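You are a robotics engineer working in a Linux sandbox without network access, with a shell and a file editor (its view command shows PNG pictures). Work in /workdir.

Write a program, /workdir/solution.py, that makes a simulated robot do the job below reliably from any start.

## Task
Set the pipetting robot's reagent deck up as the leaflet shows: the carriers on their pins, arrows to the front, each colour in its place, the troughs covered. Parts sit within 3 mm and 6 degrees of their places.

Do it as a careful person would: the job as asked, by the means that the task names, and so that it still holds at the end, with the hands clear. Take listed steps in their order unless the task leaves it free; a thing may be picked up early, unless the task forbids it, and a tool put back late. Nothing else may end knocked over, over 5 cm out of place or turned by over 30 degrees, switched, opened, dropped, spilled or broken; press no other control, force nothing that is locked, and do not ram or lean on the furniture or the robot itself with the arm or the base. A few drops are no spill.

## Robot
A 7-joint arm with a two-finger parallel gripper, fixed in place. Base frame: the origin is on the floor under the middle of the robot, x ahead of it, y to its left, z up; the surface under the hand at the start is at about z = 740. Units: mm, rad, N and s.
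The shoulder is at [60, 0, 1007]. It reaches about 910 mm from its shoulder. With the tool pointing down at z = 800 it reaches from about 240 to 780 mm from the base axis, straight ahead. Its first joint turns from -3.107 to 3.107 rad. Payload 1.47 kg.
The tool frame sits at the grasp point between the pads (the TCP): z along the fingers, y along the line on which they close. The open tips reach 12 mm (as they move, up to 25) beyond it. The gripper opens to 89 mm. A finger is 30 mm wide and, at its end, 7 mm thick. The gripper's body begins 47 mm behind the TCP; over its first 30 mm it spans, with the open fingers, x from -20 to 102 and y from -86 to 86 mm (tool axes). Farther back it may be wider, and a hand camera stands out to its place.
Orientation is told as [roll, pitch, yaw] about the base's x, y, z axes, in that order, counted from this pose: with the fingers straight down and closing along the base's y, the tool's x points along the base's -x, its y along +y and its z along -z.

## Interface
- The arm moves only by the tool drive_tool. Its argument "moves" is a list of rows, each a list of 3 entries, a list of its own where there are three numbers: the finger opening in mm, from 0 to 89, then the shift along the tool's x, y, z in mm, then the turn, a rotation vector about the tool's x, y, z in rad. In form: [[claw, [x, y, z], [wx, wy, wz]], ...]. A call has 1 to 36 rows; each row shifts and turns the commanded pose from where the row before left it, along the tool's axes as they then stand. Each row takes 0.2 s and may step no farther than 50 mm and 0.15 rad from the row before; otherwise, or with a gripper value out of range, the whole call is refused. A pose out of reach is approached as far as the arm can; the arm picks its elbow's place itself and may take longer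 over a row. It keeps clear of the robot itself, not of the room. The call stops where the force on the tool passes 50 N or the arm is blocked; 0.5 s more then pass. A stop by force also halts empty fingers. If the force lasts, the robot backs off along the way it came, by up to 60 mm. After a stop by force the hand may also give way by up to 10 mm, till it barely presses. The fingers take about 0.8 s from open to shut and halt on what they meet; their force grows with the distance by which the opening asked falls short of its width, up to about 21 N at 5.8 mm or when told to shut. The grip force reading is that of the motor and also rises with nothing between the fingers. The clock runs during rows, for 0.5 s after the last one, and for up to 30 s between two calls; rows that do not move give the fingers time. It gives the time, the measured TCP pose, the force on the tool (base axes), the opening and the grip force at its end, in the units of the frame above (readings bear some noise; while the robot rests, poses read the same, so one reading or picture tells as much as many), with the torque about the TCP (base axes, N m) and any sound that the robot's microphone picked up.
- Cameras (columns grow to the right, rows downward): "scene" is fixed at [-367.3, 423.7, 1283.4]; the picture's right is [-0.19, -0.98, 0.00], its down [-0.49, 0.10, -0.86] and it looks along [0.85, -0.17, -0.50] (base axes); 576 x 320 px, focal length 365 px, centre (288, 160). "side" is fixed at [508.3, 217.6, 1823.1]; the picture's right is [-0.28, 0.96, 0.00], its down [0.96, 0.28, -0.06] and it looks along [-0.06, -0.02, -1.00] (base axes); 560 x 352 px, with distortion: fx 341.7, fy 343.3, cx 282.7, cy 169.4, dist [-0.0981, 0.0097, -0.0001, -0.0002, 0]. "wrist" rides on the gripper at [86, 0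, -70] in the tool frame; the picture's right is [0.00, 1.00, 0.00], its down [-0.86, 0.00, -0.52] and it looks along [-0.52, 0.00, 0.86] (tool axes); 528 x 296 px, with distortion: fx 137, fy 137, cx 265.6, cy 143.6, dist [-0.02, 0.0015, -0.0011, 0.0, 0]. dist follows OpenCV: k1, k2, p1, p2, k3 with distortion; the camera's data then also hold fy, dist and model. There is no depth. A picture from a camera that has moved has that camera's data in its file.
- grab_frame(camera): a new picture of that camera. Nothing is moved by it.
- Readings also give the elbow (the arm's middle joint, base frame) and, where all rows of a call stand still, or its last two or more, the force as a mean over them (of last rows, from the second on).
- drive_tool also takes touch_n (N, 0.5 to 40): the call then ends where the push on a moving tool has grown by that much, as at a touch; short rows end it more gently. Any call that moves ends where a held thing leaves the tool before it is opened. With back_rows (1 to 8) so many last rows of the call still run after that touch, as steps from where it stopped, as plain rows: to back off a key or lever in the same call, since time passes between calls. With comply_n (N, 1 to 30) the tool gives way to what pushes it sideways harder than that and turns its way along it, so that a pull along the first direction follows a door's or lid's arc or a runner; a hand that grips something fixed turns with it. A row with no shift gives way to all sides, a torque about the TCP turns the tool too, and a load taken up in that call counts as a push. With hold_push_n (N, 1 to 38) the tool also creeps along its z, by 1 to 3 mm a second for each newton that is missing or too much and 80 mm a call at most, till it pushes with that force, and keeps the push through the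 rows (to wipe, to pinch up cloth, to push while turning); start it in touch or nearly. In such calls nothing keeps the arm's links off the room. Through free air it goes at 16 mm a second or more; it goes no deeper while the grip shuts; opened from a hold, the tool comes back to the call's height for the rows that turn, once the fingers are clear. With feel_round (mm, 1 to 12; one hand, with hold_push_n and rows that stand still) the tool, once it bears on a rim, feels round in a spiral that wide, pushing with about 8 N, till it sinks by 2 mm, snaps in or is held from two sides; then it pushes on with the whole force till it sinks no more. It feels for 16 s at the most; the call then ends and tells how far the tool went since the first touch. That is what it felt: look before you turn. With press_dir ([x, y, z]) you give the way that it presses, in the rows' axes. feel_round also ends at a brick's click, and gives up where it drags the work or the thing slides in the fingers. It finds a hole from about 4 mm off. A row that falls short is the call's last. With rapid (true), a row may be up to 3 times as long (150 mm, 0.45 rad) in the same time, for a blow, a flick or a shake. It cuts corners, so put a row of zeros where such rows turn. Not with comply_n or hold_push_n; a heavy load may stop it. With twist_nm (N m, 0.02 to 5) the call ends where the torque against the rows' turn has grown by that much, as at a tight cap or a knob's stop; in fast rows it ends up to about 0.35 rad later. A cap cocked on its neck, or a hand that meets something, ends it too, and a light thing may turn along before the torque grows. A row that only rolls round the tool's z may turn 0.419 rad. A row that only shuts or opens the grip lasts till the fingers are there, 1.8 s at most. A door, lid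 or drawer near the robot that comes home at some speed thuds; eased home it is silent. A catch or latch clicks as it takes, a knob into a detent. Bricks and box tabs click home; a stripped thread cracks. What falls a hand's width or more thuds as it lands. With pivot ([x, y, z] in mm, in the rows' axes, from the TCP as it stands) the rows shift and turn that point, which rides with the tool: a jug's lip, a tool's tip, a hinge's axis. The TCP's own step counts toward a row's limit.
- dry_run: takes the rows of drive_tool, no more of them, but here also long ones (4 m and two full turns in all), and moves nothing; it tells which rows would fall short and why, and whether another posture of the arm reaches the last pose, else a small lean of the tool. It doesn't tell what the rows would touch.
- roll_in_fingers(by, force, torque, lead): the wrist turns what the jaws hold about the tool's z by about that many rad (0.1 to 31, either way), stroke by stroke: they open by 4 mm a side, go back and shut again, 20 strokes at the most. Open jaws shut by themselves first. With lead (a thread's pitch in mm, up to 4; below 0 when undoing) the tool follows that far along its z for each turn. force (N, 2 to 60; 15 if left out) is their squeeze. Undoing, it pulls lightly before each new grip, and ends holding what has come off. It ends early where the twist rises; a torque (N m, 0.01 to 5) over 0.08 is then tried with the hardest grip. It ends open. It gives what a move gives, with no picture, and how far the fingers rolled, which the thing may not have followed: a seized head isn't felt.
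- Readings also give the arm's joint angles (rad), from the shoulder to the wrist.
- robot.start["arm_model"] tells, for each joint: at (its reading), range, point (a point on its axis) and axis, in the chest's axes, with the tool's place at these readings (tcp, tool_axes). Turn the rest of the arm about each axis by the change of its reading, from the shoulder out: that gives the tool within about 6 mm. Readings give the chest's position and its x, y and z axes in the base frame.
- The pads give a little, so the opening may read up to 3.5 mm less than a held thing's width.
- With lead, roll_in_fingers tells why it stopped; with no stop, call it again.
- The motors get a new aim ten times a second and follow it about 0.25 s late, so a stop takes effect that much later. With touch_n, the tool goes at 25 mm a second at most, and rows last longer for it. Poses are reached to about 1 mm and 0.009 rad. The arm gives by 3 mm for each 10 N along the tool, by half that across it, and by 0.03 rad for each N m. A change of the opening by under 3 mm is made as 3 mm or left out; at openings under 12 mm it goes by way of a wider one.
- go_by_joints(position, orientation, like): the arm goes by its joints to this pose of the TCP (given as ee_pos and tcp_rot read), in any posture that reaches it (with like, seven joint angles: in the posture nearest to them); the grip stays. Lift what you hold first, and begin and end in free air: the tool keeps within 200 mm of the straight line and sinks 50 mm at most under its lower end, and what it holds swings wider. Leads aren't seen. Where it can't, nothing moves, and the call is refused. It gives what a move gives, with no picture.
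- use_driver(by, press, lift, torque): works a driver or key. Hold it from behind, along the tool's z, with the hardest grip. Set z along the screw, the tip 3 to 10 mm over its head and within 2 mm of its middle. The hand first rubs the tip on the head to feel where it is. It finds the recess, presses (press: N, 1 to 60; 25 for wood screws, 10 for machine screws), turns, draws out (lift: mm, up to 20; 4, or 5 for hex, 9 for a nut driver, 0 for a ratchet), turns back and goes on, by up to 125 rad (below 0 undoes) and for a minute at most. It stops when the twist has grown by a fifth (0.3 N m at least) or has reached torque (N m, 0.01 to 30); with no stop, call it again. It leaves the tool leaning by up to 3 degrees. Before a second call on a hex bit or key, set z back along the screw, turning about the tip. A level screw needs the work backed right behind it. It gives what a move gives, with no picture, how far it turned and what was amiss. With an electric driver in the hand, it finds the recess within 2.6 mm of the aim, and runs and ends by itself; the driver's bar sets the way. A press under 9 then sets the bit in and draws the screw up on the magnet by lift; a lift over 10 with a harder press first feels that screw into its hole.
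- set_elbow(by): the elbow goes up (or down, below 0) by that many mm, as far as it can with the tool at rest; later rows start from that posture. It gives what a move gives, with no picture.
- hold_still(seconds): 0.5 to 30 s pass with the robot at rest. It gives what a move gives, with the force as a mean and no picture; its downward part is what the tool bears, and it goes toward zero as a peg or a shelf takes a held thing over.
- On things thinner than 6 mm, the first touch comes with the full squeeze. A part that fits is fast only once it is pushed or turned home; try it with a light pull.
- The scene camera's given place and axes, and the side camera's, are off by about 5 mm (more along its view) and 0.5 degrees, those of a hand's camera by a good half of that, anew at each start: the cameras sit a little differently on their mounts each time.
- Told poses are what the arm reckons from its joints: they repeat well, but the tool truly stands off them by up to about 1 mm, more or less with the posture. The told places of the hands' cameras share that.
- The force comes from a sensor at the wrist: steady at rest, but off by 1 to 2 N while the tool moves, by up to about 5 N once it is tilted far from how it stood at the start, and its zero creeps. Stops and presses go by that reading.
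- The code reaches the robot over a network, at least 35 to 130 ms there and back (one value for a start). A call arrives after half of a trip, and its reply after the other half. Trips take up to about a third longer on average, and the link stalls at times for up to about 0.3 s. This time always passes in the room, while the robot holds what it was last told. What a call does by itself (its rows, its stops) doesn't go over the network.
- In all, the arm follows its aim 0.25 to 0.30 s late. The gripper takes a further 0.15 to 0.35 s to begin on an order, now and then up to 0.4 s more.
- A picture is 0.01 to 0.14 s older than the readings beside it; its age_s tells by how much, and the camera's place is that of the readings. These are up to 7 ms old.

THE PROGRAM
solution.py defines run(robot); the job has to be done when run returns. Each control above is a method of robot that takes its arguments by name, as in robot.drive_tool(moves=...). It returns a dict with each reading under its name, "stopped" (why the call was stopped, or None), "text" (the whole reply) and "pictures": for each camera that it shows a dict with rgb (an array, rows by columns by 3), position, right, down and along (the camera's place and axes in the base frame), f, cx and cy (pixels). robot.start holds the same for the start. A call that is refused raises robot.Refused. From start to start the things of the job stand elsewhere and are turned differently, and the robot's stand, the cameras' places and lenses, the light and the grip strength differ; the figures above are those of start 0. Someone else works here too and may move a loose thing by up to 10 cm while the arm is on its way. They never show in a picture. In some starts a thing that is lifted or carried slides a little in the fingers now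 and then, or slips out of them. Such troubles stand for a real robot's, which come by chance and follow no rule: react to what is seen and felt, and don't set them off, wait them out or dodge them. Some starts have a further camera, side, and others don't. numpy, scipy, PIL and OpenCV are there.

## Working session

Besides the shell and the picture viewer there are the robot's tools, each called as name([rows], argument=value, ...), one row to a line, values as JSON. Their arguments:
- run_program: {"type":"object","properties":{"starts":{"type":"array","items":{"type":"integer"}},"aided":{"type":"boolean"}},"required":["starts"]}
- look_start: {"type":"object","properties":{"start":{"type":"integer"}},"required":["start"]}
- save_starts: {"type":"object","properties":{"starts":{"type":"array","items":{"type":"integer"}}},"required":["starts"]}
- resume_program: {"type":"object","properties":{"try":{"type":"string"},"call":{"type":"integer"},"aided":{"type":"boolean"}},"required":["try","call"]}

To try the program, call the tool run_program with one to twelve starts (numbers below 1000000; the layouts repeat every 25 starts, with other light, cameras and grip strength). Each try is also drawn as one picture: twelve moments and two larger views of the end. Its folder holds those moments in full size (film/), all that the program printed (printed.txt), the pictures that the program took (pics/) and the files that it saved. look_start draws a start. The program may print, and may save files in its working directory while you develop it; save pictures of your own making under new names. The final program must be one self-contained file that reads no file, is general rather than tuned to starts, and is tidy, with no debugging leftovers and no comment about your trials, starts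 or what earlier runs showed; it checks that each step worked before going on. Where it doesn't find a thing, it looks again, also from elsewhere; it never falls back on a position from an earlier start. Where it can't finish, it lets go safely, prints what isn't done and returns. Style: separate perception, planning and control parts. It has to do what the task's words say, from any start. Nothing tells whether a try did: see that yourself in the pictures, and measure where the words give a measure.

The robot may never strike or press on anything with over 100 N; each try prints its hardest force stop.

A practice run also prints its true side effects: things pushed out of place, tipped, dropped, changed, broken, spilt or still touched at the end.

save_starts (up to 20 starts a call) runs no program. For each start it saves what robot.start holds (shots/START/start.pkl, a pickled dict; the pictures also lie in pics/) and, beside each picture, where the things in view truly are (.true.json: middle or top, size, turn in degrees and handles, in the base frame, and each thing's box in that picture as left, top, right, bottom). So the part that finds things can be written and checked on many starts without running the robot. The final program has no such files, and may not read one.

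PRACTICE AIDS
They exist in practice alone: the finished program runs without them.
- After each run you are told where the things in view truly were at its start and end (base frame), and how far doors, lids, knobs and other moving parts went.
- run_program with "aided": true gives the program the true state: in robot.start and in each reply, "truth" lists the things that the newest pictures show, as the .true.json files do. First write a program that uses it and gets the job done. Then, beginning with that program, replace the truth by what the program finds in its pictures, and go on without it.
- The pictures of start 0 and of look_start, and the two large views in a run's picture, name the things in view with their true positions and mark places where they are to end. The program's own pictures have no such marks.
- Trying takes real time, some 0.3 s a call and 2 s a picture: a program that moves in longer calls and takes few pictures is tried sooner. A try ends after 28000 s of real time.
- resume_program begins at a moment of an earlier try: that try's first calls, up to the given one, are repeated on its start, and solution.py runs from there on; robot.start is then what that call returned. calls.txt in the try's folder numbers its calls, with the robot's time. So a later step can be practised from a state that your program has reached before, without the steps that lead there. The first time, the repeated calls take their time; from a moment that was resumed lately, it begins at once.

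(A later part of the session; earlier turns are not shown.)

```bash
cd /workdir; cat src/f_planning.py
```

```text
# ======================================================================== planning

MARGINS = (1, 3, 6, 12, 24)                                # steps of clearance round the hand
TIGHTNESS = np.array([np.inf, 1.6, 0.5, 0.15, 0.03, 0])    # the cost of keeping so many of them
PLAY = 10.0                # how much wider than a part the fingers open
APPROACH = 60.0            # the straight way in to a grip, and out of it
TRAVEL = 85.0              # the least height above the bench for travelling
MOST_LEAN = 1.1
TWISTS = (0, -0.25, 0.25, -0.5, 0.5, -0.65, 0.65)          # by how much the shutting fingers may swing a part


@cache
def hand_points(opening):
    """Points that cover the hand and its camera, in the tool's frame."""
    fingers = [solid.surface(6 if solid.radius < 30 else 12) for solid in finger_solids(opening)]
    body = [Solid(s.frame, s.half + 4, s.is_round).surface(14 if s.radius < 100 else 28)
            for s in HAND_SOLIDS + CAMERA_SOLIDS]
    return np.vstack(fingers + body)


def gripping_points(width, opening):
    """The hand's surface with the fingers open, and the fingertips as they stand when shut."""
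    shut = hand_points(width)
    return np.vstack([hand_points(opening), shut[shut[:, 2] > tip_reach(width) - 1]])


class Room:
    """The free space over the bench.  Away from the board and the parts, things that are
    no business of this job may stand; the hand is kept above the height of those.
    """

    def __init__(self, bench, without=None):
        table = bench.deck[2, 3]
        bare = Relief(bench.deck)
        self.things = bare.plus(bench.loose_solids(without))
        known = bench.floor.plus([s for part in bench.parts if part.pose is not None for s in part.solids])
        away = cv2.distanceTransform((known.heights < table + 1).astype(np.uint8), cv2.DIST_L2, 5)
        strange = table + np.select([away > 130, away > 72], [150, 105], np.maximum(0, 1.4 * (away - 25)))
        if bench.leaflet is None:
            strange[:, 150 - Relief.CORNER[1]:] = table + 280
        self.strange, self.layers = Relief(bench.deck, strange.astype(np.float32)), []
        for margin in MARGINS:
            things = self.things.widened(margin).heights
            layer = np.maximum(bench.floor_within(margin).heights + 1.5, things + 0.7 * margin * (things > table))
            self.layers.append(np.maximum(layer, self.strange.heights) if margin > 1 else layer)
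        self.layers = np.dstack(self.layers)

    def clearance(self, tools, points):
        """How many of the margins the points keep, for each of a stack of tool poses."""
        def count(batch):
            spots = carry(batch, points)
            cells = self.things.cells(spots)
            return (spots[..., 2:] > self.layers[cells[..., 0], cells[..., 1]]).all(1).sum(1)

        return in_batches(count, tools, 100000 // len(points))

    def risk(self, tools, points):
        """The cost of each tool pose for coming close to things or into unknown space; inf where it collides."""
        def intrusion(batch):
            spots = carry(batch, points)
            return (self.strange(spots) - spots[..., 2]).max(1, initial=0)

        clearance = self.clearance(tools, points)
        costs = TIGHTNESS[clearance]
        costs[clearance == 1] += in_batches(intrusion, tools[clearance == 1], 100000 // len(points)) / 6
        return costs


@dataclass
class Grips:
    """Ways to hold a part: tool poses in the part's frame, the widths held and how poor each is."""
    tools: np.ndarray
    widths: np.ndarray
    costs: np.ndarray

    def only(self, chosen):
        return Grips(self.tools[chosen], self.widths[chosen], self.costs[chosen])


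def grips_on(hold, side):
    """Grips that close on a solid along the x axis of a side: all round it, at several depths."""
    half = abs(hold.half @ side[:3, :3])
    across = [0] if hold.is_round else between(-half[1], half[1], 1.5)
    face = np.array(list(itertools.product([0], across, between(-half[2], half[2], 1.5))))
    for pitch in np.arange(24) * np.pi / 12 if half[0] < 32 else ():
        frame = spin(X * pitch) @ tool_pose((0, 0, 0), np.pi / 2)
        x, _, z = carry(inverse(frame), face).T
        for shift in (0, -6, 6, -13, 13, -30, 30, -50, 50, -70, 70):
            under = z[abs(x - shift) < 13]
            if not len(under) or abs(shift) > x.max() + 1:
                continue
            for depth in (4, 6, 8.5, 11, 14, 17, 21, 26, 32):
                tip = under.min() + depth
                area = ((under < tip) & (under > tip - 35)).sum() * (20 if hold.is_round else 2.25)
                if area > 70 and tip < under.max() + 14:
                    tool = hold.frame @ side @ frame @ pose((shift, 0, tip - tip_reach(2 * half[0])))
                    yield tool, 2 * half[0], 120 / area + 0.004 * abs(shift) + (depth < 5)


@cache
def all_grips(part):
    sides = [spin(Z * turn) for turn in np.arange(4 // (part.symmetry or 4)) * np.pi / 2]
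    sides += ON_SIDE[::part.symmetry] if part.symmetry else []
    found = [grip for hold in part.shape.holds for side in sides for grip in grips_on(hold, side)]
    return Grips(*map(np.array, zip(*found)))


def fits_hand(part, tool, width):
    """Whether the part, so held, touches nothing but the pads."""
    points = carry(inverse(tool), part.shape.hull)
    knuckles = Solid.between((-15, 15), (-45, 45), (-60, tip_reach(width) - 46))
    return (min(solid.gap(points).min() for solid in finger_solids(width + 3) + [knuckles]) > 1.2
            and min(solid.gap(points).min() for solid in HAND_SOLIDS + CAMERA_SOLIDS) > 5)


def twins(part):
    """The turns about a part's z axis that leave it looking the same."""
    count = part.symmetry or 24
    return poses((0, 0, 0), matrices(np.outer(np.arange(count) * 2 * np.pi / count, Z)))


def lean_of(tools):
    """The angle by which the fingers point away from straight down."""
    return np.arccos(np.clip(-tools[..., 2, 2], -1, 1))


def opening_for(width, twist=0.0):
    return min(FULL_OPENING, (width + 34 * abs(np.sin(twist))) / np.cos(twist) + PLAY)


@dataclass
class Transfer:
    """One move of a part: how it is gripped and where it is put."""
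    cost: float
    grip: np.ndarray            # the tool in the part's frame, once the fingers are shut
    width: float
    target: np.ndarray          # the part's pose when it is put down
    is_seat: bool               # whether that is its place, or only a spot to grip it anew
    pick: np.ndarray = None     # the tool's pose for the grip
    twist: float = 0.0          # by how much that is turned from the line of the part


class Planner:
    """Chooses viewpoints, routes, grips and spots to put things down."""

    def __init__(self, kinematics, bench, camera):
        self.kinematics, self.bench, self.camera = kinematics, bench, camera
        self.failures = []          # tool poses at which a grip did not work

    def bearing(self, point):
        return np.arctan2(*(point - self.kinematics.shoulder)[1::-1])

    def order(self):
        """The parts in the leaflet's order; the carriers, which share a step, nearest first."""
        carriers = [part for part in self.bench.parts if part.bearer is None and part.pose is not None]
        carriers.sort(key=lambda part: norm(part.middle - self.kinematics.shoulder))
        return carriers + [part for part in self.bench.parts if part not in carriers]

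    def strain(self, tools):
        """The cost of the arm's posture at each tool pose; inf out of reach."""
        joints, reached = self.kinematics.solve(tools)
        elbow, wrist, roll = joints[:, 3], joints[:, 5], abs(joints[:, 6])
        cost = np.maximum(0, 1 - elbow) + 3 * np.maximum(0, elbow - 2.65) + 4 * np.maximum(0, 0.3 - wrist)
        return np.where(reached, cost + 0.01 * roll ** 2 + 0.5 * (roll > 2.65), np.inf)

    def viewpoint(self, room, points, reach, turn, lean, taken=()):
        """A free pose from which the camera sees the points: about this far off, turned from the
        arm's bearing and leant as wished, and from another side than the views already taken.
        """
        target = points.mean(0)
        wishes = np.array(list(itertools.product((1, 1.25, 1.6), np.arange(-8, 8) * np.pi / 8,
                                                 lean + np.array([0, -0.25, 0.25, -0.5, 0.5]))))
        tools = np.array([tool_pose(target, self.bearing(target) + turn + more, leant) for _, more, leant in wishes])
        sights = tools[:, :3, :3] @ self.camera[:3, :3] @ unit(np.array([0, -0.33, 1]))
        eyes = target - reach * wishes[:, :1] * sights
        tools[:, :3, 3] = eyes - tools[:, :3, :3] @ self.camera[:3, 3]
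        tools[:, 2, 3] = np.maximum(tools[:, 2, 3], self.bench.deck[2, 3] + TRAVEL + 15)
        lines = points + np.linspace(0.05, 0.9, 18)[:, None, None, None] * (eyes[:, None] - points)
        cost = 2 * (room.things(lines) > lines[..., 2]).any(0).mean(1)
        cost += 1.5 * (wishes[:, 0] - 1) + 0.3 * abs(wishes[:, 1]) + 0.8 * abs(wishes[:, 2] - lean)
        for view in taken:
            cost += 2.5 * np.maximum(0, 0.6 - norm(sights - unit(target - view.eye)))
        cost += self.strain(tools) + np.where(room.clearance(tools, hand_points(FULL_OPENING)) < 5, np.inf, 0)
        return tools[cost.argmin()] if np.isfinite(cost.min()) else None

    def _ways_up(self, tool, points, height):
        """Lists of stops that take the tool up to a height over the bench: straight up as far as
        the arm reaches, and from there also on toward the bench's front or toward the robot.
        """
        deck = self.bench.deck
        lift = max(0, deck[2, 3] + height - carry(tool, points)[:, 2].min())
        steps = [shifted(tool, Z * lift * share) for share in np.linspace(1, 0, 6)]
        top = steps[self.kinematics.solve(steps)[1].argmax()]
        forward = -deck[:3, 1] * max(0, (inverse(deck) @ tool)[1, 3] + 20)
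        inward = 100 * unit((self.kinematics.shoulder - tool[:3, 3]) * [1, 1, 0])
        return [top], [top, shifted(steps[0], forward)], [top, shifted(steps[0], inward)]

    def _arcs(self, stops):
        """A path through the stops along arcs of the joints; None if one is out of reach."""
        joints, reached = self.kinematics.solve(stops)
        path = [stops[0]]
        for (a, b), (first, last) in zip(itertools.pairwise(joints), itertools.pairwise(stops)):
            shares = between(0, 1, 1 / max(1, distance(first, last) / 38, abs(b - a).max() / 0.125))
            arc = self.kinematics.forward(a + shares[:, None] * (b - a))[0]
            arc[:, 2, 3] = first[2, 3] + shares * (last[2, 3] - first[2, 3])
            path += [*arc, last]
        return path if reached[1:].all() else None

    def route(self, room, start, goal, points):
        """The shortest of the clearest paths for the tool: up, across and straight down; or None."""
        options = []
        for height in TRAVEL + np.array([0, 25, 55, 95, 150, 220]):
            ways = itertools.product(self._ways_up(start, points, height), self._ways_up(goal, points, height))
            options += [(height + 60 * len(up + down), up + down[::-1]) for up, down in ways]
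        best, most = None, 1
        for _, stops in sorted(options, key=lambda option: option[0]):
            path = self._arcs(stops)
            clearance = 0 if path is None else room.clearance(np.array(path), points).min()
            if clearance > most:
                best, most = path + [goal], clearance
            if most == len(MARGINS):
                break
        return best

    def _effort(self, room, tools, points):
        """The cost of bringing the hand's points straight in to each tool pose, and away again."""
        cost = np.max([room.risk(tools @ pose((0, 0, -back)), points) for back in (0, APPROACH / 2, APPROACH)], 0)
        free = np.isfinite(cost)
        if free.any():
            hover = tools[free] @ pose((0, 0, -APPROACH))
            cost[free] += np.max([self.strain(way) for way in (tools[free], hover, shifted(hover, 60 * Z))], 0)
        return cost + 0.7 * lean_of(tools) ** 2

    def _handling(self, room, part, T, grips, twist=0.0):
        """For each grip the cost of using it on the part at pose T, and the best tool pose for that.

        With a twist the hand comes in turned about the vertical, and the fingers swing the part in line.
        """
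        tools = T @ twins(part) @ grips.tools[:, None]
        tools[..., :3, :3] = spin(Z * twist)[:3, :3] @ tools[..., :3, :3]
        costs = np.full(tools.shape[:2], np.inf)
        for width in np.unique(grips.widths):
            tips = np.array(list(itertools.product((-15, 15), (-width / 2 - 5, width / 2 + 5), [tip_reach(width)])))
            wanted = (grips.widths == width) & np.isfinite(grips.costs)
            family, twin = np.nonzero(wanted[:, None] & (lean_of(tools) < MOST_LEAN))
            keep = room.clearance(tools[family, twin], tips) > 0
            keep &= np.isin(family, [i for i in set(family[keep]) if fits_hand(part, grips.tools[i], width)])
            family, twin = family[keep], twin[keep]
            if len(family):
                chosen = tools[family, twin]
                cost = self._effort(room, chosen, gripping_points(width, opening_for(width, twist)))
                if twist:
                    swung = shifted(chosen @ np.linalg.inv(grips.tools[family]), 6 * Z)
                    cost[room.clearance(swung, part.shape.corners) == 0] = np.inf
                lever = norm((carry(chosen, (0, 0, 12)) - carry(T, part.shape.middle))[:, :2])
                costs[family, twin] = cost + (lever / 70) ** 2
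        for failure in self.failures:
            costs += 1.5 / (1 + (((tools - failure) / [0.4, 0.4, 0.4, 10]) ** 2).sum((-1, -2)))
        return costs.min(1), tools[np.arange(len(tools)), costs.argmin(1)]

    def _putting(self, room, part, T, grips, is_seat):
        """The best of the grips to put a part down at pose T, as a transfer that lacks its pick."""
        costs, tools = self._handling(room, part, T, grips)
        costs = grips.costs + (2 if is_seat else 1) * costs
        best = costs.argmin()
        grip = grips.tools[best]
        return Transfer(costs[best], grip, grips.widths[best], tools[best] @ inverse(grip), is_seat)

    def _parkings(self, room, part, stance):
        """For each of several headings, the best free and level spot for the part in a stance."""
        deck, floor = self.bench.deck, self.bench.floor
        is_free = (room.things.heights < deck[2, 3] + 1) & (floor.heights > deck[2, 3] + 1)
        is_free &= floor.widened(1).heights == floor.widened(-1).heights
        space = Relief(deck, cv2.distanceTransform(is_free.astype(np.uint8), cv2.DIST_L2, 5))
        spots = carry(deck, at_height(np.mgrid[-390:400:15, -120:100:15].reshape(2, -1).T, 0))
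        spots = spots[floor(spots) < deck[2, 3] + BOARD + 1]
        comfort = abs(norm((spots - self.kinematics.shoulder)[:, :2]) - 470)
        is_round = part.symmetry == 0 and tilt(stance) == 0
        for heading in np.arange(1 if is_round else 12 // (part.symmetry or 1)) * np.pi / 6:
            turn = (deck @ spin(Z * heading) @ stance)[:3, :3]
            places = poses(spots - turn @ part.shape.middle, np.tile(turn, (len(spots), 1, 1)))
            free = space(carry(places, part.shape.corners)).min(1)
            best = np.argmax(np.minimum(free, 55) - 0.1 * comfort - 100 * (free < 10))
            if free[best] >= 10:
                yield settle(part.shape, places[[best]], floor)[0]

    def _parking(self, room, part, grips):
        """The best way to a free spot, judged together with the best next move from there."""
        every = all_grips(part)
        seating = every.costs + 2 * self._handling(room, part, self.bench.goal(part), every)[0]
        righting = every.costs + 4 + 2 * lean_of(every.tools) ** 2
        onward = Grips(every.tools, every.widths, np.minimum(seating, righting)).only(lean_of(every.tools) < 1.6)
        plans = []
        for stance in [UPRIGHT] + ON_END[::part.symmetry or 2] + ON_SIDE[::part.symmetry or 1][:2 * part.symmetry]:
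            for spot in self._parkings(room, part, stance):
                plan = self._putting(room, part, spot, grips, False)
                if np.isfinite(plan.cost):
                    plan.cost += 1.5 + min(20, (onward.costs + self._handling(room, part, spot, onward)[0]).min())
                    plans.append(plan)
            if any(plan.cost < grips.costs.min() + 6 for plan in plans):
                break
        return plans

    def _destination(self, room, part, grips, may_seat):
        """Where to go with a part, and by which of the grips; None if there is no way."""
        plans = [self._putting(room, part, self.bench.goal(part), grips, True)] if may_seat else []
        if not plans or plans[0].cost > grips.costs.min() + 2.5:
            plans += self._parking(room, part, grips)
        note('destination', part, [round(float(plan.cost), 2) for plan in plans])
        return min((plan for plan in plans if np.isfinite(plan.cost)), key=lambda plan: plan.cost, default=None)

    def _transfer(self, room, part, grips, twists, may_seat):
        """The best move by one of these grips, twisted only if a straight grip is poor; or None."""
        ways = []
        for twist in twists:
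            costs, picks = self._handling(room, part, part.pose, grips, twist)
            ways.append((grips.costs + costs + 3 * abs(twist), picks, twist))
            if ways[0][0].min() < 3:
                break
        costs, picks, twist = min(ways, key=lambda way: way[0].min())
        if not np.isfinite(costs.min()):
            return None
        plan = self._destination(room, part, Grips(grips.tools, grips.widths, costs), may_seat)
        if plan is not None:
            plan.pick, plan.twist = picks[(grips.tools == plan.grip).all((1, 2)).argmax()], twist
            note('transfer', part, plan, twist, costs.min())
        return plan

    def transfer(self, room, part, may_seat=True):
        """Plan the next move of a part, trying the plain grips first; None if there is no way."""
        every = all_grips(part)
        if may_seat and tilt(part.pose) < 0.1:
            plain = every.only(lean_of(every.tools) < 0.1)
            costs, _ = self._handling(room, part, self.bench.goal(part), plain)
            plan = self._transfer(room, part, plain.only(costs < 0.3), [0], True) if costs.min() < 0.3 else None
            if plan is not None and plan.cost < 0.8:
                return plan
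        return self._transfer(room, part, every, TWISTS if part.symmetry else [0], may_seat)

    def put_down(self, room, part, plan, may_seat):
        """Plan anew where a held part goes, after it has shifted in the fingers; None if nowhere."""
        return self._destination(room, part, Grips(plan.grip[None], np.array([plan.width]), np.zeros(1)), may_seat)

    def in_the_way(self, part, T, margin):
        """The other loose parts within a margin of a part at pose T or above it, nearest first."""
        path = [solid.moved(shifted(T, up * Z)) for solid in part.shape.solids for up in (0, 20, 40, 60)]
        gaps = {other: min(solid.gap(carry(other.pose, other.shape.hull)).min() for solid in path)
                for other in self.bench.parts if other is not part and other.pose is not None and not other.is_seated}
        return sorted((other for other, gap in gaps.items() if gap < margin), key=gaps.get)

    def can_hold(self, room, tool, width):
        """Whether the arm reaches a tool pose, with room to open the fingers there."""
        points = gripping_points(width, opening_for(width))
        return room.clearance(tool[None], points)[0] > 0 and np.isfinite(self.strain(tool[None])[0])
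```

```bash
cd /workdir; cat src/g_control.py src/h_job.py; cat dev.py
```

```text
# ========================================================================= control

class Arm:
    """Moves the tool along straight lines and keeps track of the commanded pose."""

    def __init__(self, robot):
        self.robot, self.reading = robot, robot.start
        self.claw, self.aim = FULL_OPENING, self.pose

    @property
    def pose(self):
        turn = Rotation.from_euler("xyz", self.reading["tcp_rot"]).as_matrix()
        return pose(self.reading["ee_pos"], turn @ FINGERS_DOWN)

    @property
    def opening(self):
        return self.reading["gripper_width"]

    @property
    def joints(self):
        return np.array(self.reading["joint angles"])

    def follow(self, path, step=48.0, **guard):
        """Go through the poses of a path; tell whether the last one was reached."""
        stops = [self.aim]
        for goal in path:
            start = stops[-1]
            count = int(max(distance(start, goal) / step, norm(turn_between(start, goal)) / 0.145)) + 1
            stops += [blend(start, goal, (i + 1) / count) for i in range(count)]
        stops.append(stops[-1])
        return all(self._drive(stops[first:first + 37], guard) for first in range(0, len(stops) - 1, 36))

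    def _drive(self, stops, guard):
        """Make one call; the longer its way, the more the reading counts as the new commanded pose."""
        steps = [inverse(a) @ b for a, b in itertools.pairwise(stops)]
        rows = [[self.claw, s[:3, 3].tolist(), turn_between(np.eye(4), s).tolist()] for s in steps]
        self.reading = self.robot.drive_tool(moves=rows, **guard)
        now, goal = self.pose, stops[-1]
        arrived = (self.reading["stopped"] is None and distance(now, goal) < 4
                   and norm(turn_between(now, goal)) < 0.03)
        trust = min(1.0, 0.25 + distance(stops[0], goal) / 300) if arrived else 1.0
        self.aim = blend(goal, now, trust)
        return arrived

    def set_opening(self, opening):
        self.claw = float(np.clip(opening, 0, FULL_OPENING))
        self.reading = self.robot.drive_tool(moves=[[self.claw, [0, 0, 0], [0, 0, 0]]] * 3)

    def take_posture(self, goal, joints):
        """Go to a pose by the joints, in the posture nearest to the given one."""
        angles = Rotation.from_matrix(goal[:3, :3] @ FINGERS_DOWN).as_euler("xyz")
        try:
            self.reading = self.robot.go_by_joints(
                position=goal[:3, 3].tolist(), orientation=angles.tolist(), like=joints.tolist())
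        except self.robot.Refused:
            return False
        self.aim = self.pose
        return True

    def feel_in(self, spiral, push):
        """Press a held part straight down and feel round till it sinks into its place."""
        self.reading = self.robot.drive_tool(moves=[[self.claw, [0, 0, 0], [0, 0, 0]]] * 4, hold_push_n=push,
                                             feel_round=spiral, press_dir=(-self.pose[2, :3]).tolist())
        self.aim = self.pose

    def picture(self):
        return self.robot.grab_frame(camera="wrist")["pictures"]["wrist"]


# ========================================================================= the job

OVERLOOK = 1060.0          # a height for the tool above everything on the bench
ABOVE = 45.0               # how far over its place a held part is measured
TRIES = 12                 # the most moves spent on a part in one round

# Tool poses over the deck (x, y, height, heading, lean) that show the plate from several sides.
CALIBRATION = [(0, 0, 160, 0, 0), (0, -10, 110, 0, 0.3), (0, 0, 120, -1.5, 0), (0, 0, 120, 1.5, 0),
               (0, 0, 140, 2.5, -0.25)]
# The spots round the deck that a survey looks at.
SURVEY = [(-200, 20), (-380, 90), (-370, -40), (-100, -130), (130, -130), (220, 40), (370, -110), (390, 60), (320, 200)]
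# Parts of these colours are the hardest to tell, so a survey finds the others first.
DULL = ("black", "white", "grey", "brown")


class Setback(Exception):
    """A step did not work out, and the part has to be looked for anew."""


class Scout:
    """Takes the hand camera round the bench and keeps the bench's model up to date."""

    def __init__(self, arm, bench, planner):
        self.arm, self.bench, self.planner = arm, bench, planner

    def look(self):
        return self.bench.view(self.arm.picture(), self.arm.pose, self.arm.opening)

    def go(self, room, goal, opening):
        """Take the empty hand to a pose, and open it as asked on the way."""
        arm = self.arm
        points = np.vstack([hand_points(arm.claw), hand_points(opening)])
        path = self.planner.route(room, arm.aim, goal, points)
        if path is None:
            return False
        if opening != arm.claw:
            arm.follow(path[:1])
            arm.set_opening(opening)
        if room.clearance(goal[None], points)[0] < 3:
            return arm.follow(path[:-1]) and arm.follow([goal], step=4.5, touch_n=5)
        return arm.follow(path)

    def look_from(self, room, tool):
        """A list with the view from a free pose, empty if the hand does not get there.

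        Straight moves let the elbow creep sideways, so it is put back here where there is room.
        """
        arrived = self.go(room, tool, FULL_OPENING)
        if abs(self.arm.joints[2]) > 0.45:
            self.arm.take_posture(self.arm.aim, self.planner.kinematics.solve([self.arm.aim])[0][0])
        return [self.look()] if arrived else []

    def views_of(self, points, reach, wishes, taken=()):
        """Add pictures of the points to those taken, one for each wished turn and lean."""
        room, views = Room(self.bench), list(taken)
        for turn, lean in wishes:
            tool = self.planner.viewpoint(room, points, reach, turn, lean, views)
            views += self.look_from(room, tool) if tool is not None else []
        return views

    def overview(self, heading, radius, lean):
        """A view from high over the bench, in a direction and at a distance from the shoulder."""
        arm, kinematics = self.arm, self.planner.kinematics
        arm.follow([shifted(arm.aim, Z * max(0, OVERLOOK - arm.aim[2, 3]))])
        place = kinematics.shoulder[:2] + radius * np.array([np.cos(heading), np.sin(heading)])
        tool = tool_pose((*place, OVERLOOK), heading, lean)
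        arm.take_posture(tool, kinematics.solve([tool])[0][0])
        return self.look()

    def find_deck(self):
        """Find the deck from above, and once more from nearer; give the views that calibrate the camera."""
        bench, overviews = self.bench, []
        bearing = self.planner.bearing(self.arm.pose[:3, 3])
        for turn in (0, 0.6, -0.6, 1.2, -1.2):
            overviews.append(self.overview(bearing + turn, 400, 0.2))
            if bench.find_deck(overviews):
                overviews.append(self.overview(self.planner.bearing(bench.deck[:3, 3]), 340, 0.45))
                views = self.deck_views() if bench.find_deck(overviews) else []
                if len(views) > 2 and bench.calibrate(views):
                    return views
        return None

    def find_leaflet(self, views):
        """Find the leaflet's stand, so that the hand can keep clear of it."""
        if not self.bench.find_leaflet(views):
            spot = carry(self.bench.deck, [(0, 140, 60)])
            self.bench.find_leaflet(self.views_of(spot, 300, [(0.5, 0.3), (-0.5, 0.3)], views))

    def deck_views(self):
        deck, room, views = self.bench.deck, Room(self.bench), []
        back = np.arctan2(deck[1, 1], deck[0, 1])
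        side = 1 if wrap(self.planner.bearing(deck[:3, 3]) - back) > 0 else -1
        for *place, heading, lean in CALIBRATION:
            views += self.look_from(room, tool_pose(carry(deck, place), back + side * heading, lean))
        return views

    def survey(self, parts, views=(), rounds=3):
        """Look all over the bench for the parts, from other sides each round till all are found."""
        bench, views = self.bench, list(views)
        missing = sorted(parts, key=lambda part: part.colour in DULL)
        for count in range(rounds):
            for i, spot in enumerate(SURVEY):
                turn = bench.rng.uniform(-1.5, 1.5) if count else 0.7 * (i % 3 - 1)
                views += self.views_of(carry(bench.deck, [(*spot, 20)]), 250 - 30 * count, [(turn, 0.1)])
            missing = [part for part in missing if not (bench.find(part, views) or bench.find(part, views, effort=4))]
            views = views[-len(SURVEY):]
            if not missing:
                return

    def locate(self, part):
        """Measure a part from two sides, searching farther if it is not where it was; give the views."""
        bench, reach = self.bench, 135 + 0.3 * part.shape.size.max()
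        for _ in range(4):
            if part.pose is None:
                self.survey([part], rounds=2)
                if part.pose is None:
                    break
            spot = part.middle
            views = self.views_of(carry(part.pose, part.shape.corners), reach, [(0.9, -0.2), (-0.9, -0.2)])
            if not bench.find(part, views, spot):
                views = self.views_of(spot[None], 240, [(-1.5, 0), (0, 0.2), (1.5, 0)], views)
                if not bench.find(part, views, spot, 2.5 * NUDGE, effort=4):
                    part.pose = None
            elif norm(part.middle - spot) < 60:
                self.check_neighbours(part, views)
                return views
        raise Setback("I cannot find it")

    def check_neighbours(self, part, views):
        """Check the loose parts that the pictures show round a part; tell whether they lie as before."""
        bench, unchanged = self.bench, True
        for other in bench.parts:
            if other is part or other.pose is None or other.is_seated or norm(other.middle - part.middle) > 220:
                continue
            witnesses, before = [view for view in views if bench.is_in_sight(other, view)], other.middle
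            if witnesses and not bench.is_there(other, witnesses):
                bench.find(other, views, before)
                note('neighbour', other, norm(other.middle - before))
                unchanged &= norm(other.middle - before) < 10
        return unchanged


class Handler:
    """Moves one part: grips it, carries it, lowers it under force watch and lets go."""

    def __init__(self, scout, part, may_seat):
        self.scout, self.arm, self.bench, self.planner = scout, scout.arm, scout.bench, scout.planner
        self.part, self.may_seat, self.room = part, may_seat, Room(scout.bench, part)
        self.plan = self.planner.transfer(self.room, part, may_seat)
        self.source, self.is_askew = part.pose, False

    def move(self, views):
        self.approach(views)
        try:
            self.grip()
            self.deliver()
        finally:
            self.arm.set_opening(max(opening_for(self.plan.width), self.arm.opening + 6))
            self.withdraw()

    def withdraw(self):
        self.arm.follow([self.arm.aim @ pose((0, 0, -APPROACH))], step=15)

    def approach(self, views):
        """Stop short of the part, make sure that nothing has moved, close in and look once more."""
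        arm, bench, part, plan = self.arm, self.bench, self.part, self.plan
        if not self.scout.go(self.room, plan.pick @ pose((0, 0, -APPROACH)), opening_for(plan.width, plan.twist)):
            self.planner.failures.append(plan.pick)
            raise Setback("the hand did not get there")
        view = self.scout.look()
        if not (bench.is_there(part, [view]) and self.scout.check_neighbours(part, [view])):
            raise Setback("things have moved")
        self.source = refine(part, part.pose, views + [view], bench.solids(part), bench.ground(part), (2, 1.5))
        part.pose, plan.pick = self.source, self.source @ inverse(part.pose) @ plan.pick
        arrived = arm.follow([plan.pick @ pose((0, 0, -0.8 * APPROACH)), plan.pick], step=4.5, touch_n=5)
        if not (arrived and bench.is_there(part, [self.scout.look()])):
            self.planner.failures.append(plan.pick)
            self.withdraw()
            raise Setback("it is not between the fingers" if arrived else "the fingers met something")

    def grip(self):
        """Shut the fingers.  A part that they fail to swing in line is held askew, and is only parked."""
        arm, plan = self.arm, self.plan
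        arm.set_opening(0)
        if plan.twist and plan.width + 1 < arm.opening < opening_for(plan.width, plan.twist) - 5:
            plan.grip, plan.width = inverse(self.source) @ arm.pose, arm.opening + 3
            self.is_askew, self.may_seat = True, False
            self.retarget()
            note('askew', self.part, arm.opening, self.plan)
        if not self.is_holding():
            self.planner.failures.append(plan.pick)
            raise Setback("the grip missed")

    @property
    def held(self):
        """Where the part is if it has not shifted in the fingers."""
        return self.arm.pose @ inverse(self.plan.grip)

    def is_holding(self):
        narrowest = 6 if self.is_askew else self.plan.width - 3.8
        return narrowest < self.arm.opening < self.plan.width + 2.5

    def follow(self, path, **options):
        """Move with the part in hand; tell whether the end of the path was reached."""
        arrived = self.arm.follow(path, **options)
        self.part.pose = self.held
        if not self.is_holding():
            self.part.pose = settle(self.part.shape, self.held[None], self.bench.floor)[0]
            raise Setback("it slipped out of the fingers")
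        return arrived

    def deliver(self):
        """Bring the held part to its target; failing that to a free spot, or back to its source."""
        misfits = 0
        for _ in range(8):
            self.follow([shifted(self.arm.aim, 20 * Z)], step=5, touch_n=15)
            if misfits >= 2:
                self.may_seat, misfits = False, 0
                self.retarget()
            if not self.carry_over():
                misfits += 1
            elif (tool := self.measure()) is None:
                misfits += 0.5
            elif self.lower(tool):
                return
            else:
                misfits += 1
        self.follow([shifted(self.arm.aim, -200 * Z)], step=4, touch_n=5)
        raise Setback("it does not go down into place")

    def carry_over(self):
        """Take the part to just above its target; tell whether it got there."""
        plan = self.plan
        above = shifted(plan.target @ plan.grip, ABOVE * Z)
        points = np.vstack([hand_points(plan.width), carry(inverse(plan.grip), self.part.shape.corners)])
        path = [above] if self.is_over(above) else self.planner.route(self.room, self.arm.aim, above, points)
        return path is not None and self.follow(path)

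    def is_over(self, tool):
        return norm((tool - self.arm.aim)[:2, 3]) < 15 and norm(turn_between(tool, self.arm.aim)) < 0.15

    def measure(self):
        """Look how the part sits in the fingers and where its place is; give the tool's pose
        for putting it there, or None if the hand has to go elsewhere first.
        """
        plan, part, view = self.plan, self.part, self.scout.look()
        held = self.bench.in_hand(part, self.held, view)
        held = self.held if held is None else held
        plan.grip, target = inverse(held) @ view.tool, plan.target
        if plan.is_seat:
            target = self.bench.seat_as_seen(part, view, held) @ inverse(self.bench.goal(part)) @ target
        tool = target @ plan.grip
        if not self.planner.can_hold(self.room, tool, plan.width):
            self.retarget()
            return None
        return tool if self.is_over(tool) else None

    def retarget(self):
        """Choose anew where the held part goes; back to its source if there is no other spot."""
        plan = self.planner.put_down(self.room, self.part, self.plan, self.may_seat)
        self.plan = plan or Transfer(0, self.plan.grip, self.plan.width, self.source, False)

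    def lower(self, tool):
        """Lower the part till it bears; tell whether it went far enough down to be let go.

        A part that meets the chamfer of its place goes in at the next push.  On the rim the hand feels round.
        """
        def height():
            return self.arm.pose[2, 3] - tool[2, 3]

        depth = self.part.depth
        self.follow([shifted(tool, (ABOVE - 10) * Z), shifted(tool, -1.5 * Z)], step=3.2, touch_n=7)
        note('lowered', self.part, height(), self.arm.reading)
        if not self.plan.is_seat:
            return height() < 20
        for force in (7, 10):
            if 2 < height() < depth + 6:
                self.follow([shifted(self.arm.aim, -(height() + 1.5) * Z)], step=3.2, touch_n=force)
                note('pushed', self.part, height(), self.arm.reading)
        if depth / 2 < height() < depth + 6:
            self.arm.feel_in(5, 10)
            note('felt', self.part, height(), self.arm.reading)
            self.part.pose = self.held
        return height() < depth / 2


def clear_away(scout, parts):
    """Move the first of the parts that can be gripped to a free spot; tell whether there was one."""
    for part in parts:
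        views = scout.locate(part)
        handler = Handler(scout, part, may_seat=False)
        if handler.plan is not None:
            handler.move(views)
            scout.locate(part)
            return True
    return False


def set_in(scout, part):
    """Bring a part to its place, by way of other spots if need be, and see that it sits there."""
    bench, planner = scout.bench, scout.planner
    for attempt in range(TRIES):
        try:
            if attempt % 5 == 4:
                scout.survey([other for other in bench.parts if not other.is_seated], rounds=1)
            views = scout.locate(part)
            part.is_seated = bench.is_home(part, part.pose)
            if part.is_seated:
                part.pose = bench.goal(part)
                return
            if clear_away(scout, planner.in_the_way(part, bench.goal(part), 12)):
                continue
            handler = Handler(scout, part, may_seat=True)
            if handler.plan is not None:
                handler.move(views)
            elif not clear_away(scout, planner.in_the_way(part, part.pose, 70)):
                print(f"{part.name}: there is no way to grip it")
                return
        except Setback as setback:
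            print(f"{part.name}: {setback}")
            if part.pose is None:
                return


def inspect(scout):
    """Look at the deck from three sides, and strike out the parts that do not show in their places."""
    bench = scout.bench
    views = scout.views_of(carry(bench.deck, [(0, 0, 50)]), 190, [(-1.3, 0.1), (0, 0.2), (1.3, 0.1)])
    for part in reversed(bench.parts):
        if part.is_seated and not any(other.is_seated and other.bearer is part for other in bench.parts):
            part.is_seated = bench.find(part, views, part.middle, 20) and bench.is_home(part, part.pose)
            if part.is_seated:
                part.pose = bench.goal(part)


def run(robot):
    arm, bench = Arm(robot), Bench()
    camera = inverse(arm.pose) @ View(robot.start["pictures"]["wrist"], arm.pose, arm.opening).told
    scout = Scout(arm, bench, Planner(Kinematics(robot.start), bench, camera))
    note('begin', scout)
    views = scout.find_deck()
    if views is None:
        print("Not done: I cannot find the deck.")
        return
    scout.find_leaflet(views)
    scout.survey(bench.parts, views)
    for _ in range(3):
        for part in scout.planner.order():
            if not part.is_seated and part.can_be_seated:
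                set_in(scout, part)
        inspect(scout)
        if all(part.is_seated for part in bench.parts):
            break
    arm.follow([shifted(arm.aim, 50 * Z)])
    missing = [part.name for part in bench.parts if not part.is_seated]
    print("Not in place: " + ", ".join(missing) if missing else "The deck is set up.")

# ---------------------------------------------------------------- dev only
import resource, pickle, time, traceback
np.set_printoptions(precision=2, suppress=True, linewidth=170)
DEV = dict(views=[], events=[], truth={}, calls=0, last=None, said=[], now=[])
KINDS = {'trough carrier': 'trough carrier', 'vial carrier': 'vial carrier', 'tip carrier': 'tip carrier', 'trough': 'reagent trough', 'vial': 'dye vial', 'cup': 'used tip cup', 'rack': 'pipette tip rack'}


def _err(part, T):
    kind = 'trough lid' if part.name.startswith('lid') else KINDS.get(part.name) or KINDS[part.name.split()[-1]]
    c = carry(T, part.shape.middle)
    ts = [t for t in DEV['now'] if t['name'] == kind]
    if not ts:
        return ''
    t = min(ts, key=lambda t: norm(c - t['centre']))
    per = {0: 1e-9, 1: 360, 2: 180}[part.symmetry]
    dy = (np.degrees(np.arctan2(T[1, 0], T[0, 0])) - t['yaw'] + per / 2) % per - per / 2
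    return f"ERR {np.round(c - t['centre'], 1)} yaw {dy:.0f} tilt {np.degrees(tilt(T)):.0f}/{t['tilt']}"


def note(kind, *a):
    ids = lambda views: [getattr(v, 'n', -1) for v in views]
    say = lambda *x: print(f"  [{DEV['calls']}]", *x)
    if kind == 'begin':
        DEV['scout'] = a[0]
    elif kind == 'standing':
        i = np.argmax(a[0] * a[1])
        say('standing', *[round(float(x[i]), 2) for x in a])
    elif kind == 'shows':
        if DEV['last']:
            c, e, n = a[0]
            what, DEV['last'] = DEV['last'], None
            DEV['events'][-1]['shows'] = (c, e, n)
            if not what.startswith('confirm') or e < .33 or c < .45 or n < 20:
                say(what, f"c{c:.2f} e{e:.2f} n{n:.0f}")
    elif kind in ('find', 'confirm', 'in hand'):
        part, T, views = a[:3]
        b = DEV['scout'].bench
        DEV['events'].append(dict(kind=kind, part=b.parts.index(part), T=T, views=ids(views), more=a[3:], poses=[p.pose for p in b.parts], seated=[p.is_seated for p in b.parts]))
        if T is None:
            say(kind, part.name, 'nothing')
        else:
            v = ids(views)
            DEV['last'] = f"{kind} {part.name} v{v if len(v) < 5 else len(v)} @{carry(inverse(b.deck), carry(T, part.shape.middle)).round(0)} {_err(part, T)}" + DEV.pop('home', '')
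            if kind == 'in hand':
                d = inverse(views[0].tool) @ T @ inverse(a[3]) @ views[0].tool
                m = views[0].tool[:3, :3].T @ (carry(T, part.shape.middle) - carry(a[3], part.shape.middle))
                DEV['last'] += f" slid {m.round(1)} {turn_between(np.eye(4), d)[1]:.3f} {a[4].round(1)}"
    elif kind == 'transfer':
        part, p = a[:2]
        say('plan', part.name, 'seat' if p.is_seat else 'PARK', f"w{p.width:.0f} lean {lean_of(p.pick):.2f}->{lean_of(p.target @ p.grip):.2f} tw {a[2]} grip {p.grip[:3, 3].round(0)} cost {p.cost:.2f}")
    elif kind in ('lowered', 'felt', 'pushed'):
        say(kind, f"short {a[1]:.1f} f {a[2]['force']} {str(a[2]['stopped'])[:60]}")
    elif kind == 'miss':
        if norm(a[1][:3, 3]) < 30:
            say('miss', a[0].name, a[1][:3, 3].round(1), f"tilt {tilt(a[1]):.3f} yaw {np.arctan2(a[1][1, 0], a[1][0, 0]):.3f}")
    elif kind == 'home':
        DEV['home'] = f" home {a[3](a[1]):.2f} free {a[3](a[2]) if a[2] is not None else 0:.2f}"
    elif kind == 'askew':
        say('ASKEW', a[0].name, a[1], a[2].cost, a[2].target[:3, 3])
    elif kind == 'neighbour':
        say('NEIGHBOUR', a[0].name, round(a[1], 1))


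class Spy:
    def __init__(self, robot):
        self.robot, self.start, self.Refused = robot, robot.start, robot.Refused

    def __getattr__(self, name):
        def call(**k):
            r = getattr(self.robot, name)(**k)
            DEV['calls'] += 1
            if DEV['calls'] > 700:
                raise KeyboardInterrupt
            if name == 'grab_frame':
                DEV['now'] = list(r.get('truth') or [])
            elif r['stopped'] and not ('touch_n' in k and k['moves'][0][0] == 0 and 'as much as' in r['stopped']):
                print(f"  [{DEV['calls']}] STOPPED {name}: {r['stopped'][:70]} | f {r['force']} w {r['gripper_width']} j {r['joint angles']}")
            DEV['t'] = r.get('time_s', DEV.get('t'))
            return r
        return call


_view, _run, _follow = Bench.view, run, Arm.follow


def _spy_view(self, picture, tool, opening):
    v = _view(self, picture, tool, opening)
    v.n = len(DEV['views'])
    DEV['views'].append(dict(pic=dict(picture), T=tool, w=opening, truth=DEV['now'], call=DEV['calls'], j=DEV['scout'].arm.joints))
    return v


def _spy_follow(self, path, *a, **k):
    ok = _follow(self, path, *a, **k)
    if not ok and self.reading['stopped'] is None:
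        print(f"  [{DEV['calls']}] SHORT by {(path[-1] - self.pose)[:3, 3]} {turn_between(self.pose, path[-1])} j {self.joints}")
    return ok


Bench.view, Arm.follow = _spy_view, _spy_follow


_print, _log = print, open('dev.txt', 'w')


def print(*a):
    if a and isinstance(a[0], str) and not a[0].startswith((' ', 'calls', '*', 'Trace')):
        DEV['said'].append(f"[{DEV['calls']}] {a[0]}")
    _print(*a, file=_log, flush=True)


def run(robot):
    t = time.process_time()
    try:
        _run(Spy(robot))
    except BaseException:
        _print(traceback.format_exc()[-900:])
    b = DEV['scout'].bench
    j = np.array([v['j'] for v in DEV['views']])
    _print('; '.join(DEV['said'][-14:]))
    _print(f"rss {resource.getrusage(0).ru_maxrss / 1e3:.0f} calls {DEV['calls']} pics {len(DEV['views'])} cpu {time.process_time() - t:.0f} sim {DEV['t']} j3 {j[:, 2].min():.2f} {j[:, 2].max():.2f}")
    pickle.dump(dict(log=DEV['views'], events=DEV['events'], deck=b.deck, leaflet=b.leaflet, mount=b.mount, white=b.white,
                     start={k: (dict(v) if k == 'pictures' else v) for k, v in dict(robot.start).items()}), open('log.pkl', 'wb'))
```

```bash
cd /workdir; cat q3.py c3.py r3.sh q23.py rl.py sm.py; ls runs | tail -30; sed -n 262,284p src/e_perception.py
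```

```text
"""replay in-hand events"""
from rl import *
info={}
lib.note=lambda k,*a: info.__setitem__(k,a)
for name in sys.argv[1:]:
  L=Log(name)
  for e in L.ev:
    if e['kind']!='in hand': continue
    p,(V,)=L.at(e);ex=e['more'][0];t0=time.time();T=L.b.in_hand(p,ex,V);dt=time.time()-t0;T2=info['in hand'][1];R=V.tool[:3,:3].T
    d,dy,dt_,t=error(p,T2,L.truth(e['views'][0]));d0=error(p,ex,L.truth(e['views'][0]))[0]
    print(name,e['views'],f'{p.name:24s}','true slide',(R@-d0).round(1),'tilt',t['tilt'],'| err',(R@d).round(1),f'tilt {np.degrees(tilt(T2)):.0f}',info['in hand'][4].round(1),'shows',np.round(np.ravel(info['shows']),2),'' if T is not None else 'NONE',f'{dt:.1f}s')
import re,numpy as np,sys
E=[]
for b in open(sys.argv[1] if len(sys.argv)>1 else '/workdir/o3_after.txt'):
    g=np.array(re.search(r'err \[(.*?)\]',b).group(1).split(),float);t=[int(x) for x in re.findall(r'tilt (\d+)',b)]
    if t[0]>160 or "start201" in b or "start221 [11" in b: continue
    E.append(g)
    if abs(g).max()>1.8 or abs(t[0]-t[1])>2 or 'NONE' in b: print(b[9:].rstrip()[:170])
print(len(E),np.sqrt((np.array(E)**2).mean(0)),np.median(abs(np.array(E)),0))
python q3.py 011_start203 011_start205 011_start221 012_start200 012_start206 012_start217 013_start202 > /tmp/a.txt &
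python q3.py 013_start209 013_start223 013_start226 014_start251 014_start204 014_start207 014_start211 012_start201 > /tmp/b.txt; wait
cat /tmp/a.txt /tmp/b.txt > o3_after.txt; python c3.py
from rl import *
L=Log('021_start222');rows=[]
for n in (104,105,194):
    e=L.event('in hand',n)[0];p,V=L.at(e);v=V[0];exp=e['more'][0]
    c=carry(exp,p.shape.middle)
    rows.append(np.hstack([crop(v,it,c,48,5) for it in ([],[(p.shape,exp)],[(p.shape,e['T'])])]))
cv2.imwrite('v/a.png',np.vstack(rows))
"""helpers for run logs"""
from ds import *
import lib,sys,time
np.set_printoptions(precision=2,suppress=True,linewidth=170)
class Log:
    def __init__(s,name):
        s.d=pickle.load(open(glob.glob(f'runs/{name}*/log.pkl')[0],'rb'));s.b=b=Bench()
        b._lay_deck(s.d['deck']);b.leaflet,b.mount,b.white=s.d['leaflet'],s.d['mount'],s.d['white'];s.ev=s.d['events']
    def view(s,i):
        e=s.d['log'][i];return s.b.view(e['pic'],e['T'],e['w'])
    def truth(s,i): return s.d['log'][i]['truth']
    def at(s,e):
        for p,T,k in zip(s.b.parts,e['poses'],e['seated']): p.pose,p.is_seated=T,k
        return s.b.parts[e['part']],[s.view(i) for i in e['views']]
    def event(s,kind,v): return [e for e in s.ev if e['kind']==kind and v in e['views']]
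def crop(view,items,centre,half=40,s=6):
    im=overlay(view,items,s);u=view.pixels(carry(view.inward,centre))[0];x,y=((u+.5)*s).astype(int)
    im=cv2.copyMakeBorder(im,*[half*s]*4,cv2.BORDER_CONSTANT);return im[y:y+2*half*s,x:x+2*half*s]
"""print only the odd lines of dev logs"""
import sys,re,glob
for name in sys.argv[1:]:
  for f in sorted(glob.glob(f'runs/{name}*/dev.txt')):
    print('=====',f)
    for l in open(f):
        l=l.rstrip();odd=False
        m=re.search(r'ERR \[(.*?)\] yaw (\S+) tilt (\d+)/(\d+)',l)
        if m:
            e=[abs(float(x)) for x in m.group(1).split()];far=re.search(r' v\d+ ',l) or 'confirm' in l
            c=re.search(r'c(\S+) e(\S+) n(\d+)$',l)
            odd=max(e)>(4 if far else 2) or abs(float(m.group(2)))>(6 if far else 3) or abs(int(m.group(3))-int(m.group(4)))>(8 if far else 3)
            if c and 'confirm' not in l and 'in hand' not in l and not re.search(r'v\[\d+\]',l): odd|=float(c.group(1))<.5 or float(c.group(2))<.32
            s=re.search(r'slid \[(.*?)\] (\S+)',l)
            if s: odd|=max(abs(float(x)) for x in s.group(1).split())>3 or abs(float(s.group(2)))>.03
        elif 'lowered' in l or 'pushed' in l: odd=abs(float(re.search(r'short (\S+)',l).group(1)))>2.2
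        elif ' miss ' in l: odd=max(abs(float(x)) for x in re.search(r'\[([^\]]*?)\] tilt',l).group(1).split())>1.6
        elif ' plan ' in l: odd='PARK' in l or float(l.split()[-1])>1.6
        else: odd=True
        if odd: print(l[:185])
013_start209
013_start223
013_start226
014_start204
014_start207
014_start208
014_start211
014_start251
015_start210
015_start212
015_start213
015_start214
015_start233
016_start215
016_start216
016_start218
016_start219
016_start220
016_start222
016_start224
017_start216
018_start222
019_start215
020_start219
021_start216
021_start219
021_start222
021_start301
021_start307
021_start317
        yaw = np.arctan2(plane[:, 0], -plane[:, 1]) - np.arctan2(along[:, 1], along[:, 0])
        turns = matrices(np.outer(yaw + np.pi * rng.integers(2, size=share), Z))
        origin = eye + ray * (TABLE + 25 - eye[:, 2:]) / ray[:, 2:]
        for _ in range(2):
            height = ground(origin) + point[:, 2] - lying.hull[:, 2].min()
            origin = eye + ray * ((height - eye[:, 2]) / ray[:, 2])[:, None] - np.einsum("nij,nj->ni", turns, point)
        guesses.append(poses(origin, turns) @ stance)
    guesses = np.vstack(guesses)
    return settle(shape, guesses[region(carry(guesses, shape.middle))], ground)


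def leaders(spots, scores, count):
    """Pick the best, but with a handicap for each better one that lies near."""
    best = np.argsort(-scores)[:600]
    rivals = np.tril(norm(spots[best, None] - spots[best]) < 30, -1).sum(1)
    return best[np.argsort(-scores[best] / (1 + rivals / count) ** 2)[:count]]


def search(shape, colour, stances, views, ground, region, count, rng):
    """The few poses within a region that match the pictures best, by breeding good guesses."""
    guesses = propose(shape, colour, stances, views, ground, region, count, rng)
    if not len(guesses):
        return []
```

```bash
cd /workdir; grep -n -B8 -A12 "met something" runs/021_start307/dev.txt | cut -c1-220 | head -60; echo ------; grep -n -B6 -A6 "met something\|did not get" runs/021_start317/dev.txt | cut -c1-240 | head -70
```

```text
33-  [106] find trough carrier v[35, 36] @[-82.   0.  32.] ERR [ 0.4 -0.1 -0.6] yaw 0 tilt 0/0 home 7.65 free 7.13 c0.90 e0.58 n185
34-  [106] miss trough carrier [-0.4  0.1 -0.1] tilt 0.000 yaw 0.001
35-  [111] find white trough v[37, 38] @[175.  70.  27.] ERR [ 0.6 -0.5 -0.8] yaw 0 tilt 0/0 c0.91 e0.64 n80
36-  [111] plan white trough seat w28 lean 0.00->0.00 tw 0 grip [ 0. 13. 50.] cost 0.96
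37-  [111] plan white trough seat w58 lean 0.26->0.26 tw 0 grip [-8.  0. 48.] cost 0.89
38-  [116] confirm blue vial v[39] @[301. 109.  37.] ERR [1.3 0.7 0.2] yaw -0 tilt 0/0 c0.69 e0.28 n58
39-  [116] find blue vial v[39] @[303. 110.  36.] ERR [ 1.6 -1.2 -0.7] yaw 0 tilt 0/0 c0.68 e0.29 n58
40-  [117] STOPPED drive_tool: stopped in row 14: the force on the tool changed by as much as was ask | f [0.1, 0.1, 1.2] w 68.0 j [-0.447, 0.281, 0.014, 2.225, -0.463, 0.574, -1.625]
41:white trough: the fingers met something
42-  [124] find white trough v[40, 41] @[182.  10.  27.] ERR [ 0.3 -0.9 -1. ] yaw -0 tilt 0/0 c0.91 e0.60 n88
43-  [128] find white trough v[42, 43] @[182.  10.  27.] ERR [ 0.5 -0.7 -0.9] yaw -0 tilt 0/0 c0.93 e0.64 n80
44-  [128] plan white trough seat w28 lean 0.00->0.00 tw 0 grip [ 0. 13. 50.] cost 0.81
45-  [128] plan white trough seat w28 lean 0.26->0.26 tw 0 grip [ 0.  9. 53.] cost 0.65
46-  [138] in hand white trough v[46] @[-82. -35.  93.] ERR [ 0.8 -0.8  0.4] yaw 0 tilt 0/0 slid [-0.4  0.5 -1.2] 0.000 [3.4 3.4 3.3 3.9 3.5 3.1 3.3] c0.89 e0.43 n22
47-  [139] lowered short 0.4 f [-1.2, 0.2, 5.0] None
48-  [147] find white trough v[47, 48] @[-82. -34.  47.] ERR [ 0.2 -0.9 -0.5] yaw 0 tilt 0/0 home 4.35 free 4.54 c0.90 e0.51 n74
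49-  [147] miss white trough [ 0.3  0.9 -0. ] tilt 0.000 yaw -0.001
50-  [151] find brown trough v[49, 50] @[243.  81.  27.] ERR [ 0.5 -0.5 -0.9] yaw -0 tilt 0/0 c0.85 e0.61 n80
51-  [151] confirm tip rack v[49] @[425.  75.  29.] ERR [ 0.4 -0.5  1.4] yaw 0 tilt 9/11 c0.82 e0.28 n51
52-  [151] find tip rack v[49] @[426.  77.  30.] ERR [ 2.1 -1.7  2. ] yaw 7 tilt 6/11 c0.84 e0.31 n56
53-  [151] plan brown trough seat w28 lean 0.00->0.00 tw 0 grip [ 0.  0. 50.] cost 0.44
------
26-  [75] lowered short 0.5 f [0.0, -0.2, -0.5] stopped in row 17: the force on the tool changed by as much 
27-  [83] find vial carrier v[28, 29] @[-0.  0. 33.] ERR [-0.6 -0.1 -1. ] yaw 0 tilt 0/0 home 7.77 free 7.80 c0.95 e0.60 n159
28-  [83] miss vial carrier [-0.5  0.3  0. ] tilt 0.000 yaw 0.002
29-  [88] find trough carrier v[30, 31] @[-444.    7.    9.] ERR [-0.4 -0.2 -1.2] yaw -0 tilt 180/180 c0.95 e0.55 n116
30-  [88] plan trough carrier PARK w40 lean 0.52->1.05 tw 0 grip [ -0.  28. -12.] cost 5.86
31-  [93] STOPPED drive_tool: stopped in row 12: the force on the tool changed by as much as was ask | f [0.4, 0.2, 0.3] w 49.6 j [1.892, 0.82, -0.339, 1.55, -0.384, 0.548, 1.337]
32:trough carrier: the fingers met something
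33-  [100] find trough carrier v[33, 34] @[-443.    7.   10.] ERR [-0.4 -0.3 -0.8] yaw -0 tilt 180/180 c0.94 e0.55 n116
34-  [100] plan trough carrier PARK w40 lean 0.52->1.05 tw 0 grip [  0.   2. -19.] cost 6.62
35-  [111] in hand trough carrier v[37] @[-210.  -61.  139.] ERR [-0.8  0.1 -1. ] yaw 0 tilt 90/90 slid [ 0.5 -0.2  0.3] 0.000 [2.1 2.1 2.4 2.2 2.3 2.3 2.5] c0.89 e0.41 n9
36-  [112] lowered short -0.8 f [1.0, 0.6, 2.5] None
37-  [120] find trough carrier v[38, 39] @[-210.  -60.   95.] ERR [-1.2 -0.  -0.9] yaw -0 tilt 90/90 c0.86 e0.52 n111
38-  [120] plan trough carrier seat w40 lean 1.05->0.52 tw 0 grip [ -0. -22.  31.] cost 2.25
39-  [123] SHORT by [-10.17  -0.77  -9.19] [-0.01  0.01  0.  ] j [ 0.71  0.79  0.05  1.46  0.8   1.59 -2.41]
40:trough carrier: the hand did not get there
41-  [124] SHORT by [ 8.4  -1.2   8.66] [ 0.01 -0.01 -0.01] j [ 0.7   0.6   0.06  1.38  0.82  1.78 -2.21]
42-  [129] find trough carrier v[40, 41] @[-218.  -36.   17.] ERR [ 0.  -0.3 -1.2] yaw 0 tilt 0/0 c0.83 e0.55 n157
43-  [133] find trough carrier v[42, 43] @[-218.  -35.   17.] ERR [ 0.2 -0.2 -1.5] yaw 0 tilt 0/0 c0.72 e0.62 n160
44-  [133] plan trough carrier seat w40 lean 0.00->0.00 tw 0 grip [ 0.  0. 29.] cost 0.40
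45-  [139] confirm trough carrier v[45] @[-218.  -36.   18.] ERR [ 0.  -0.4 -0.9] yaw 0 tilt 0/0 c0.43 e0.58 n160
46-  [139] find trough carrier v[45] @[-218.  -36.   18.] ERR [-0.1 -0.4 -0.6] yaw 0 tilt 0/0 c0.43 e0.59 n160
```

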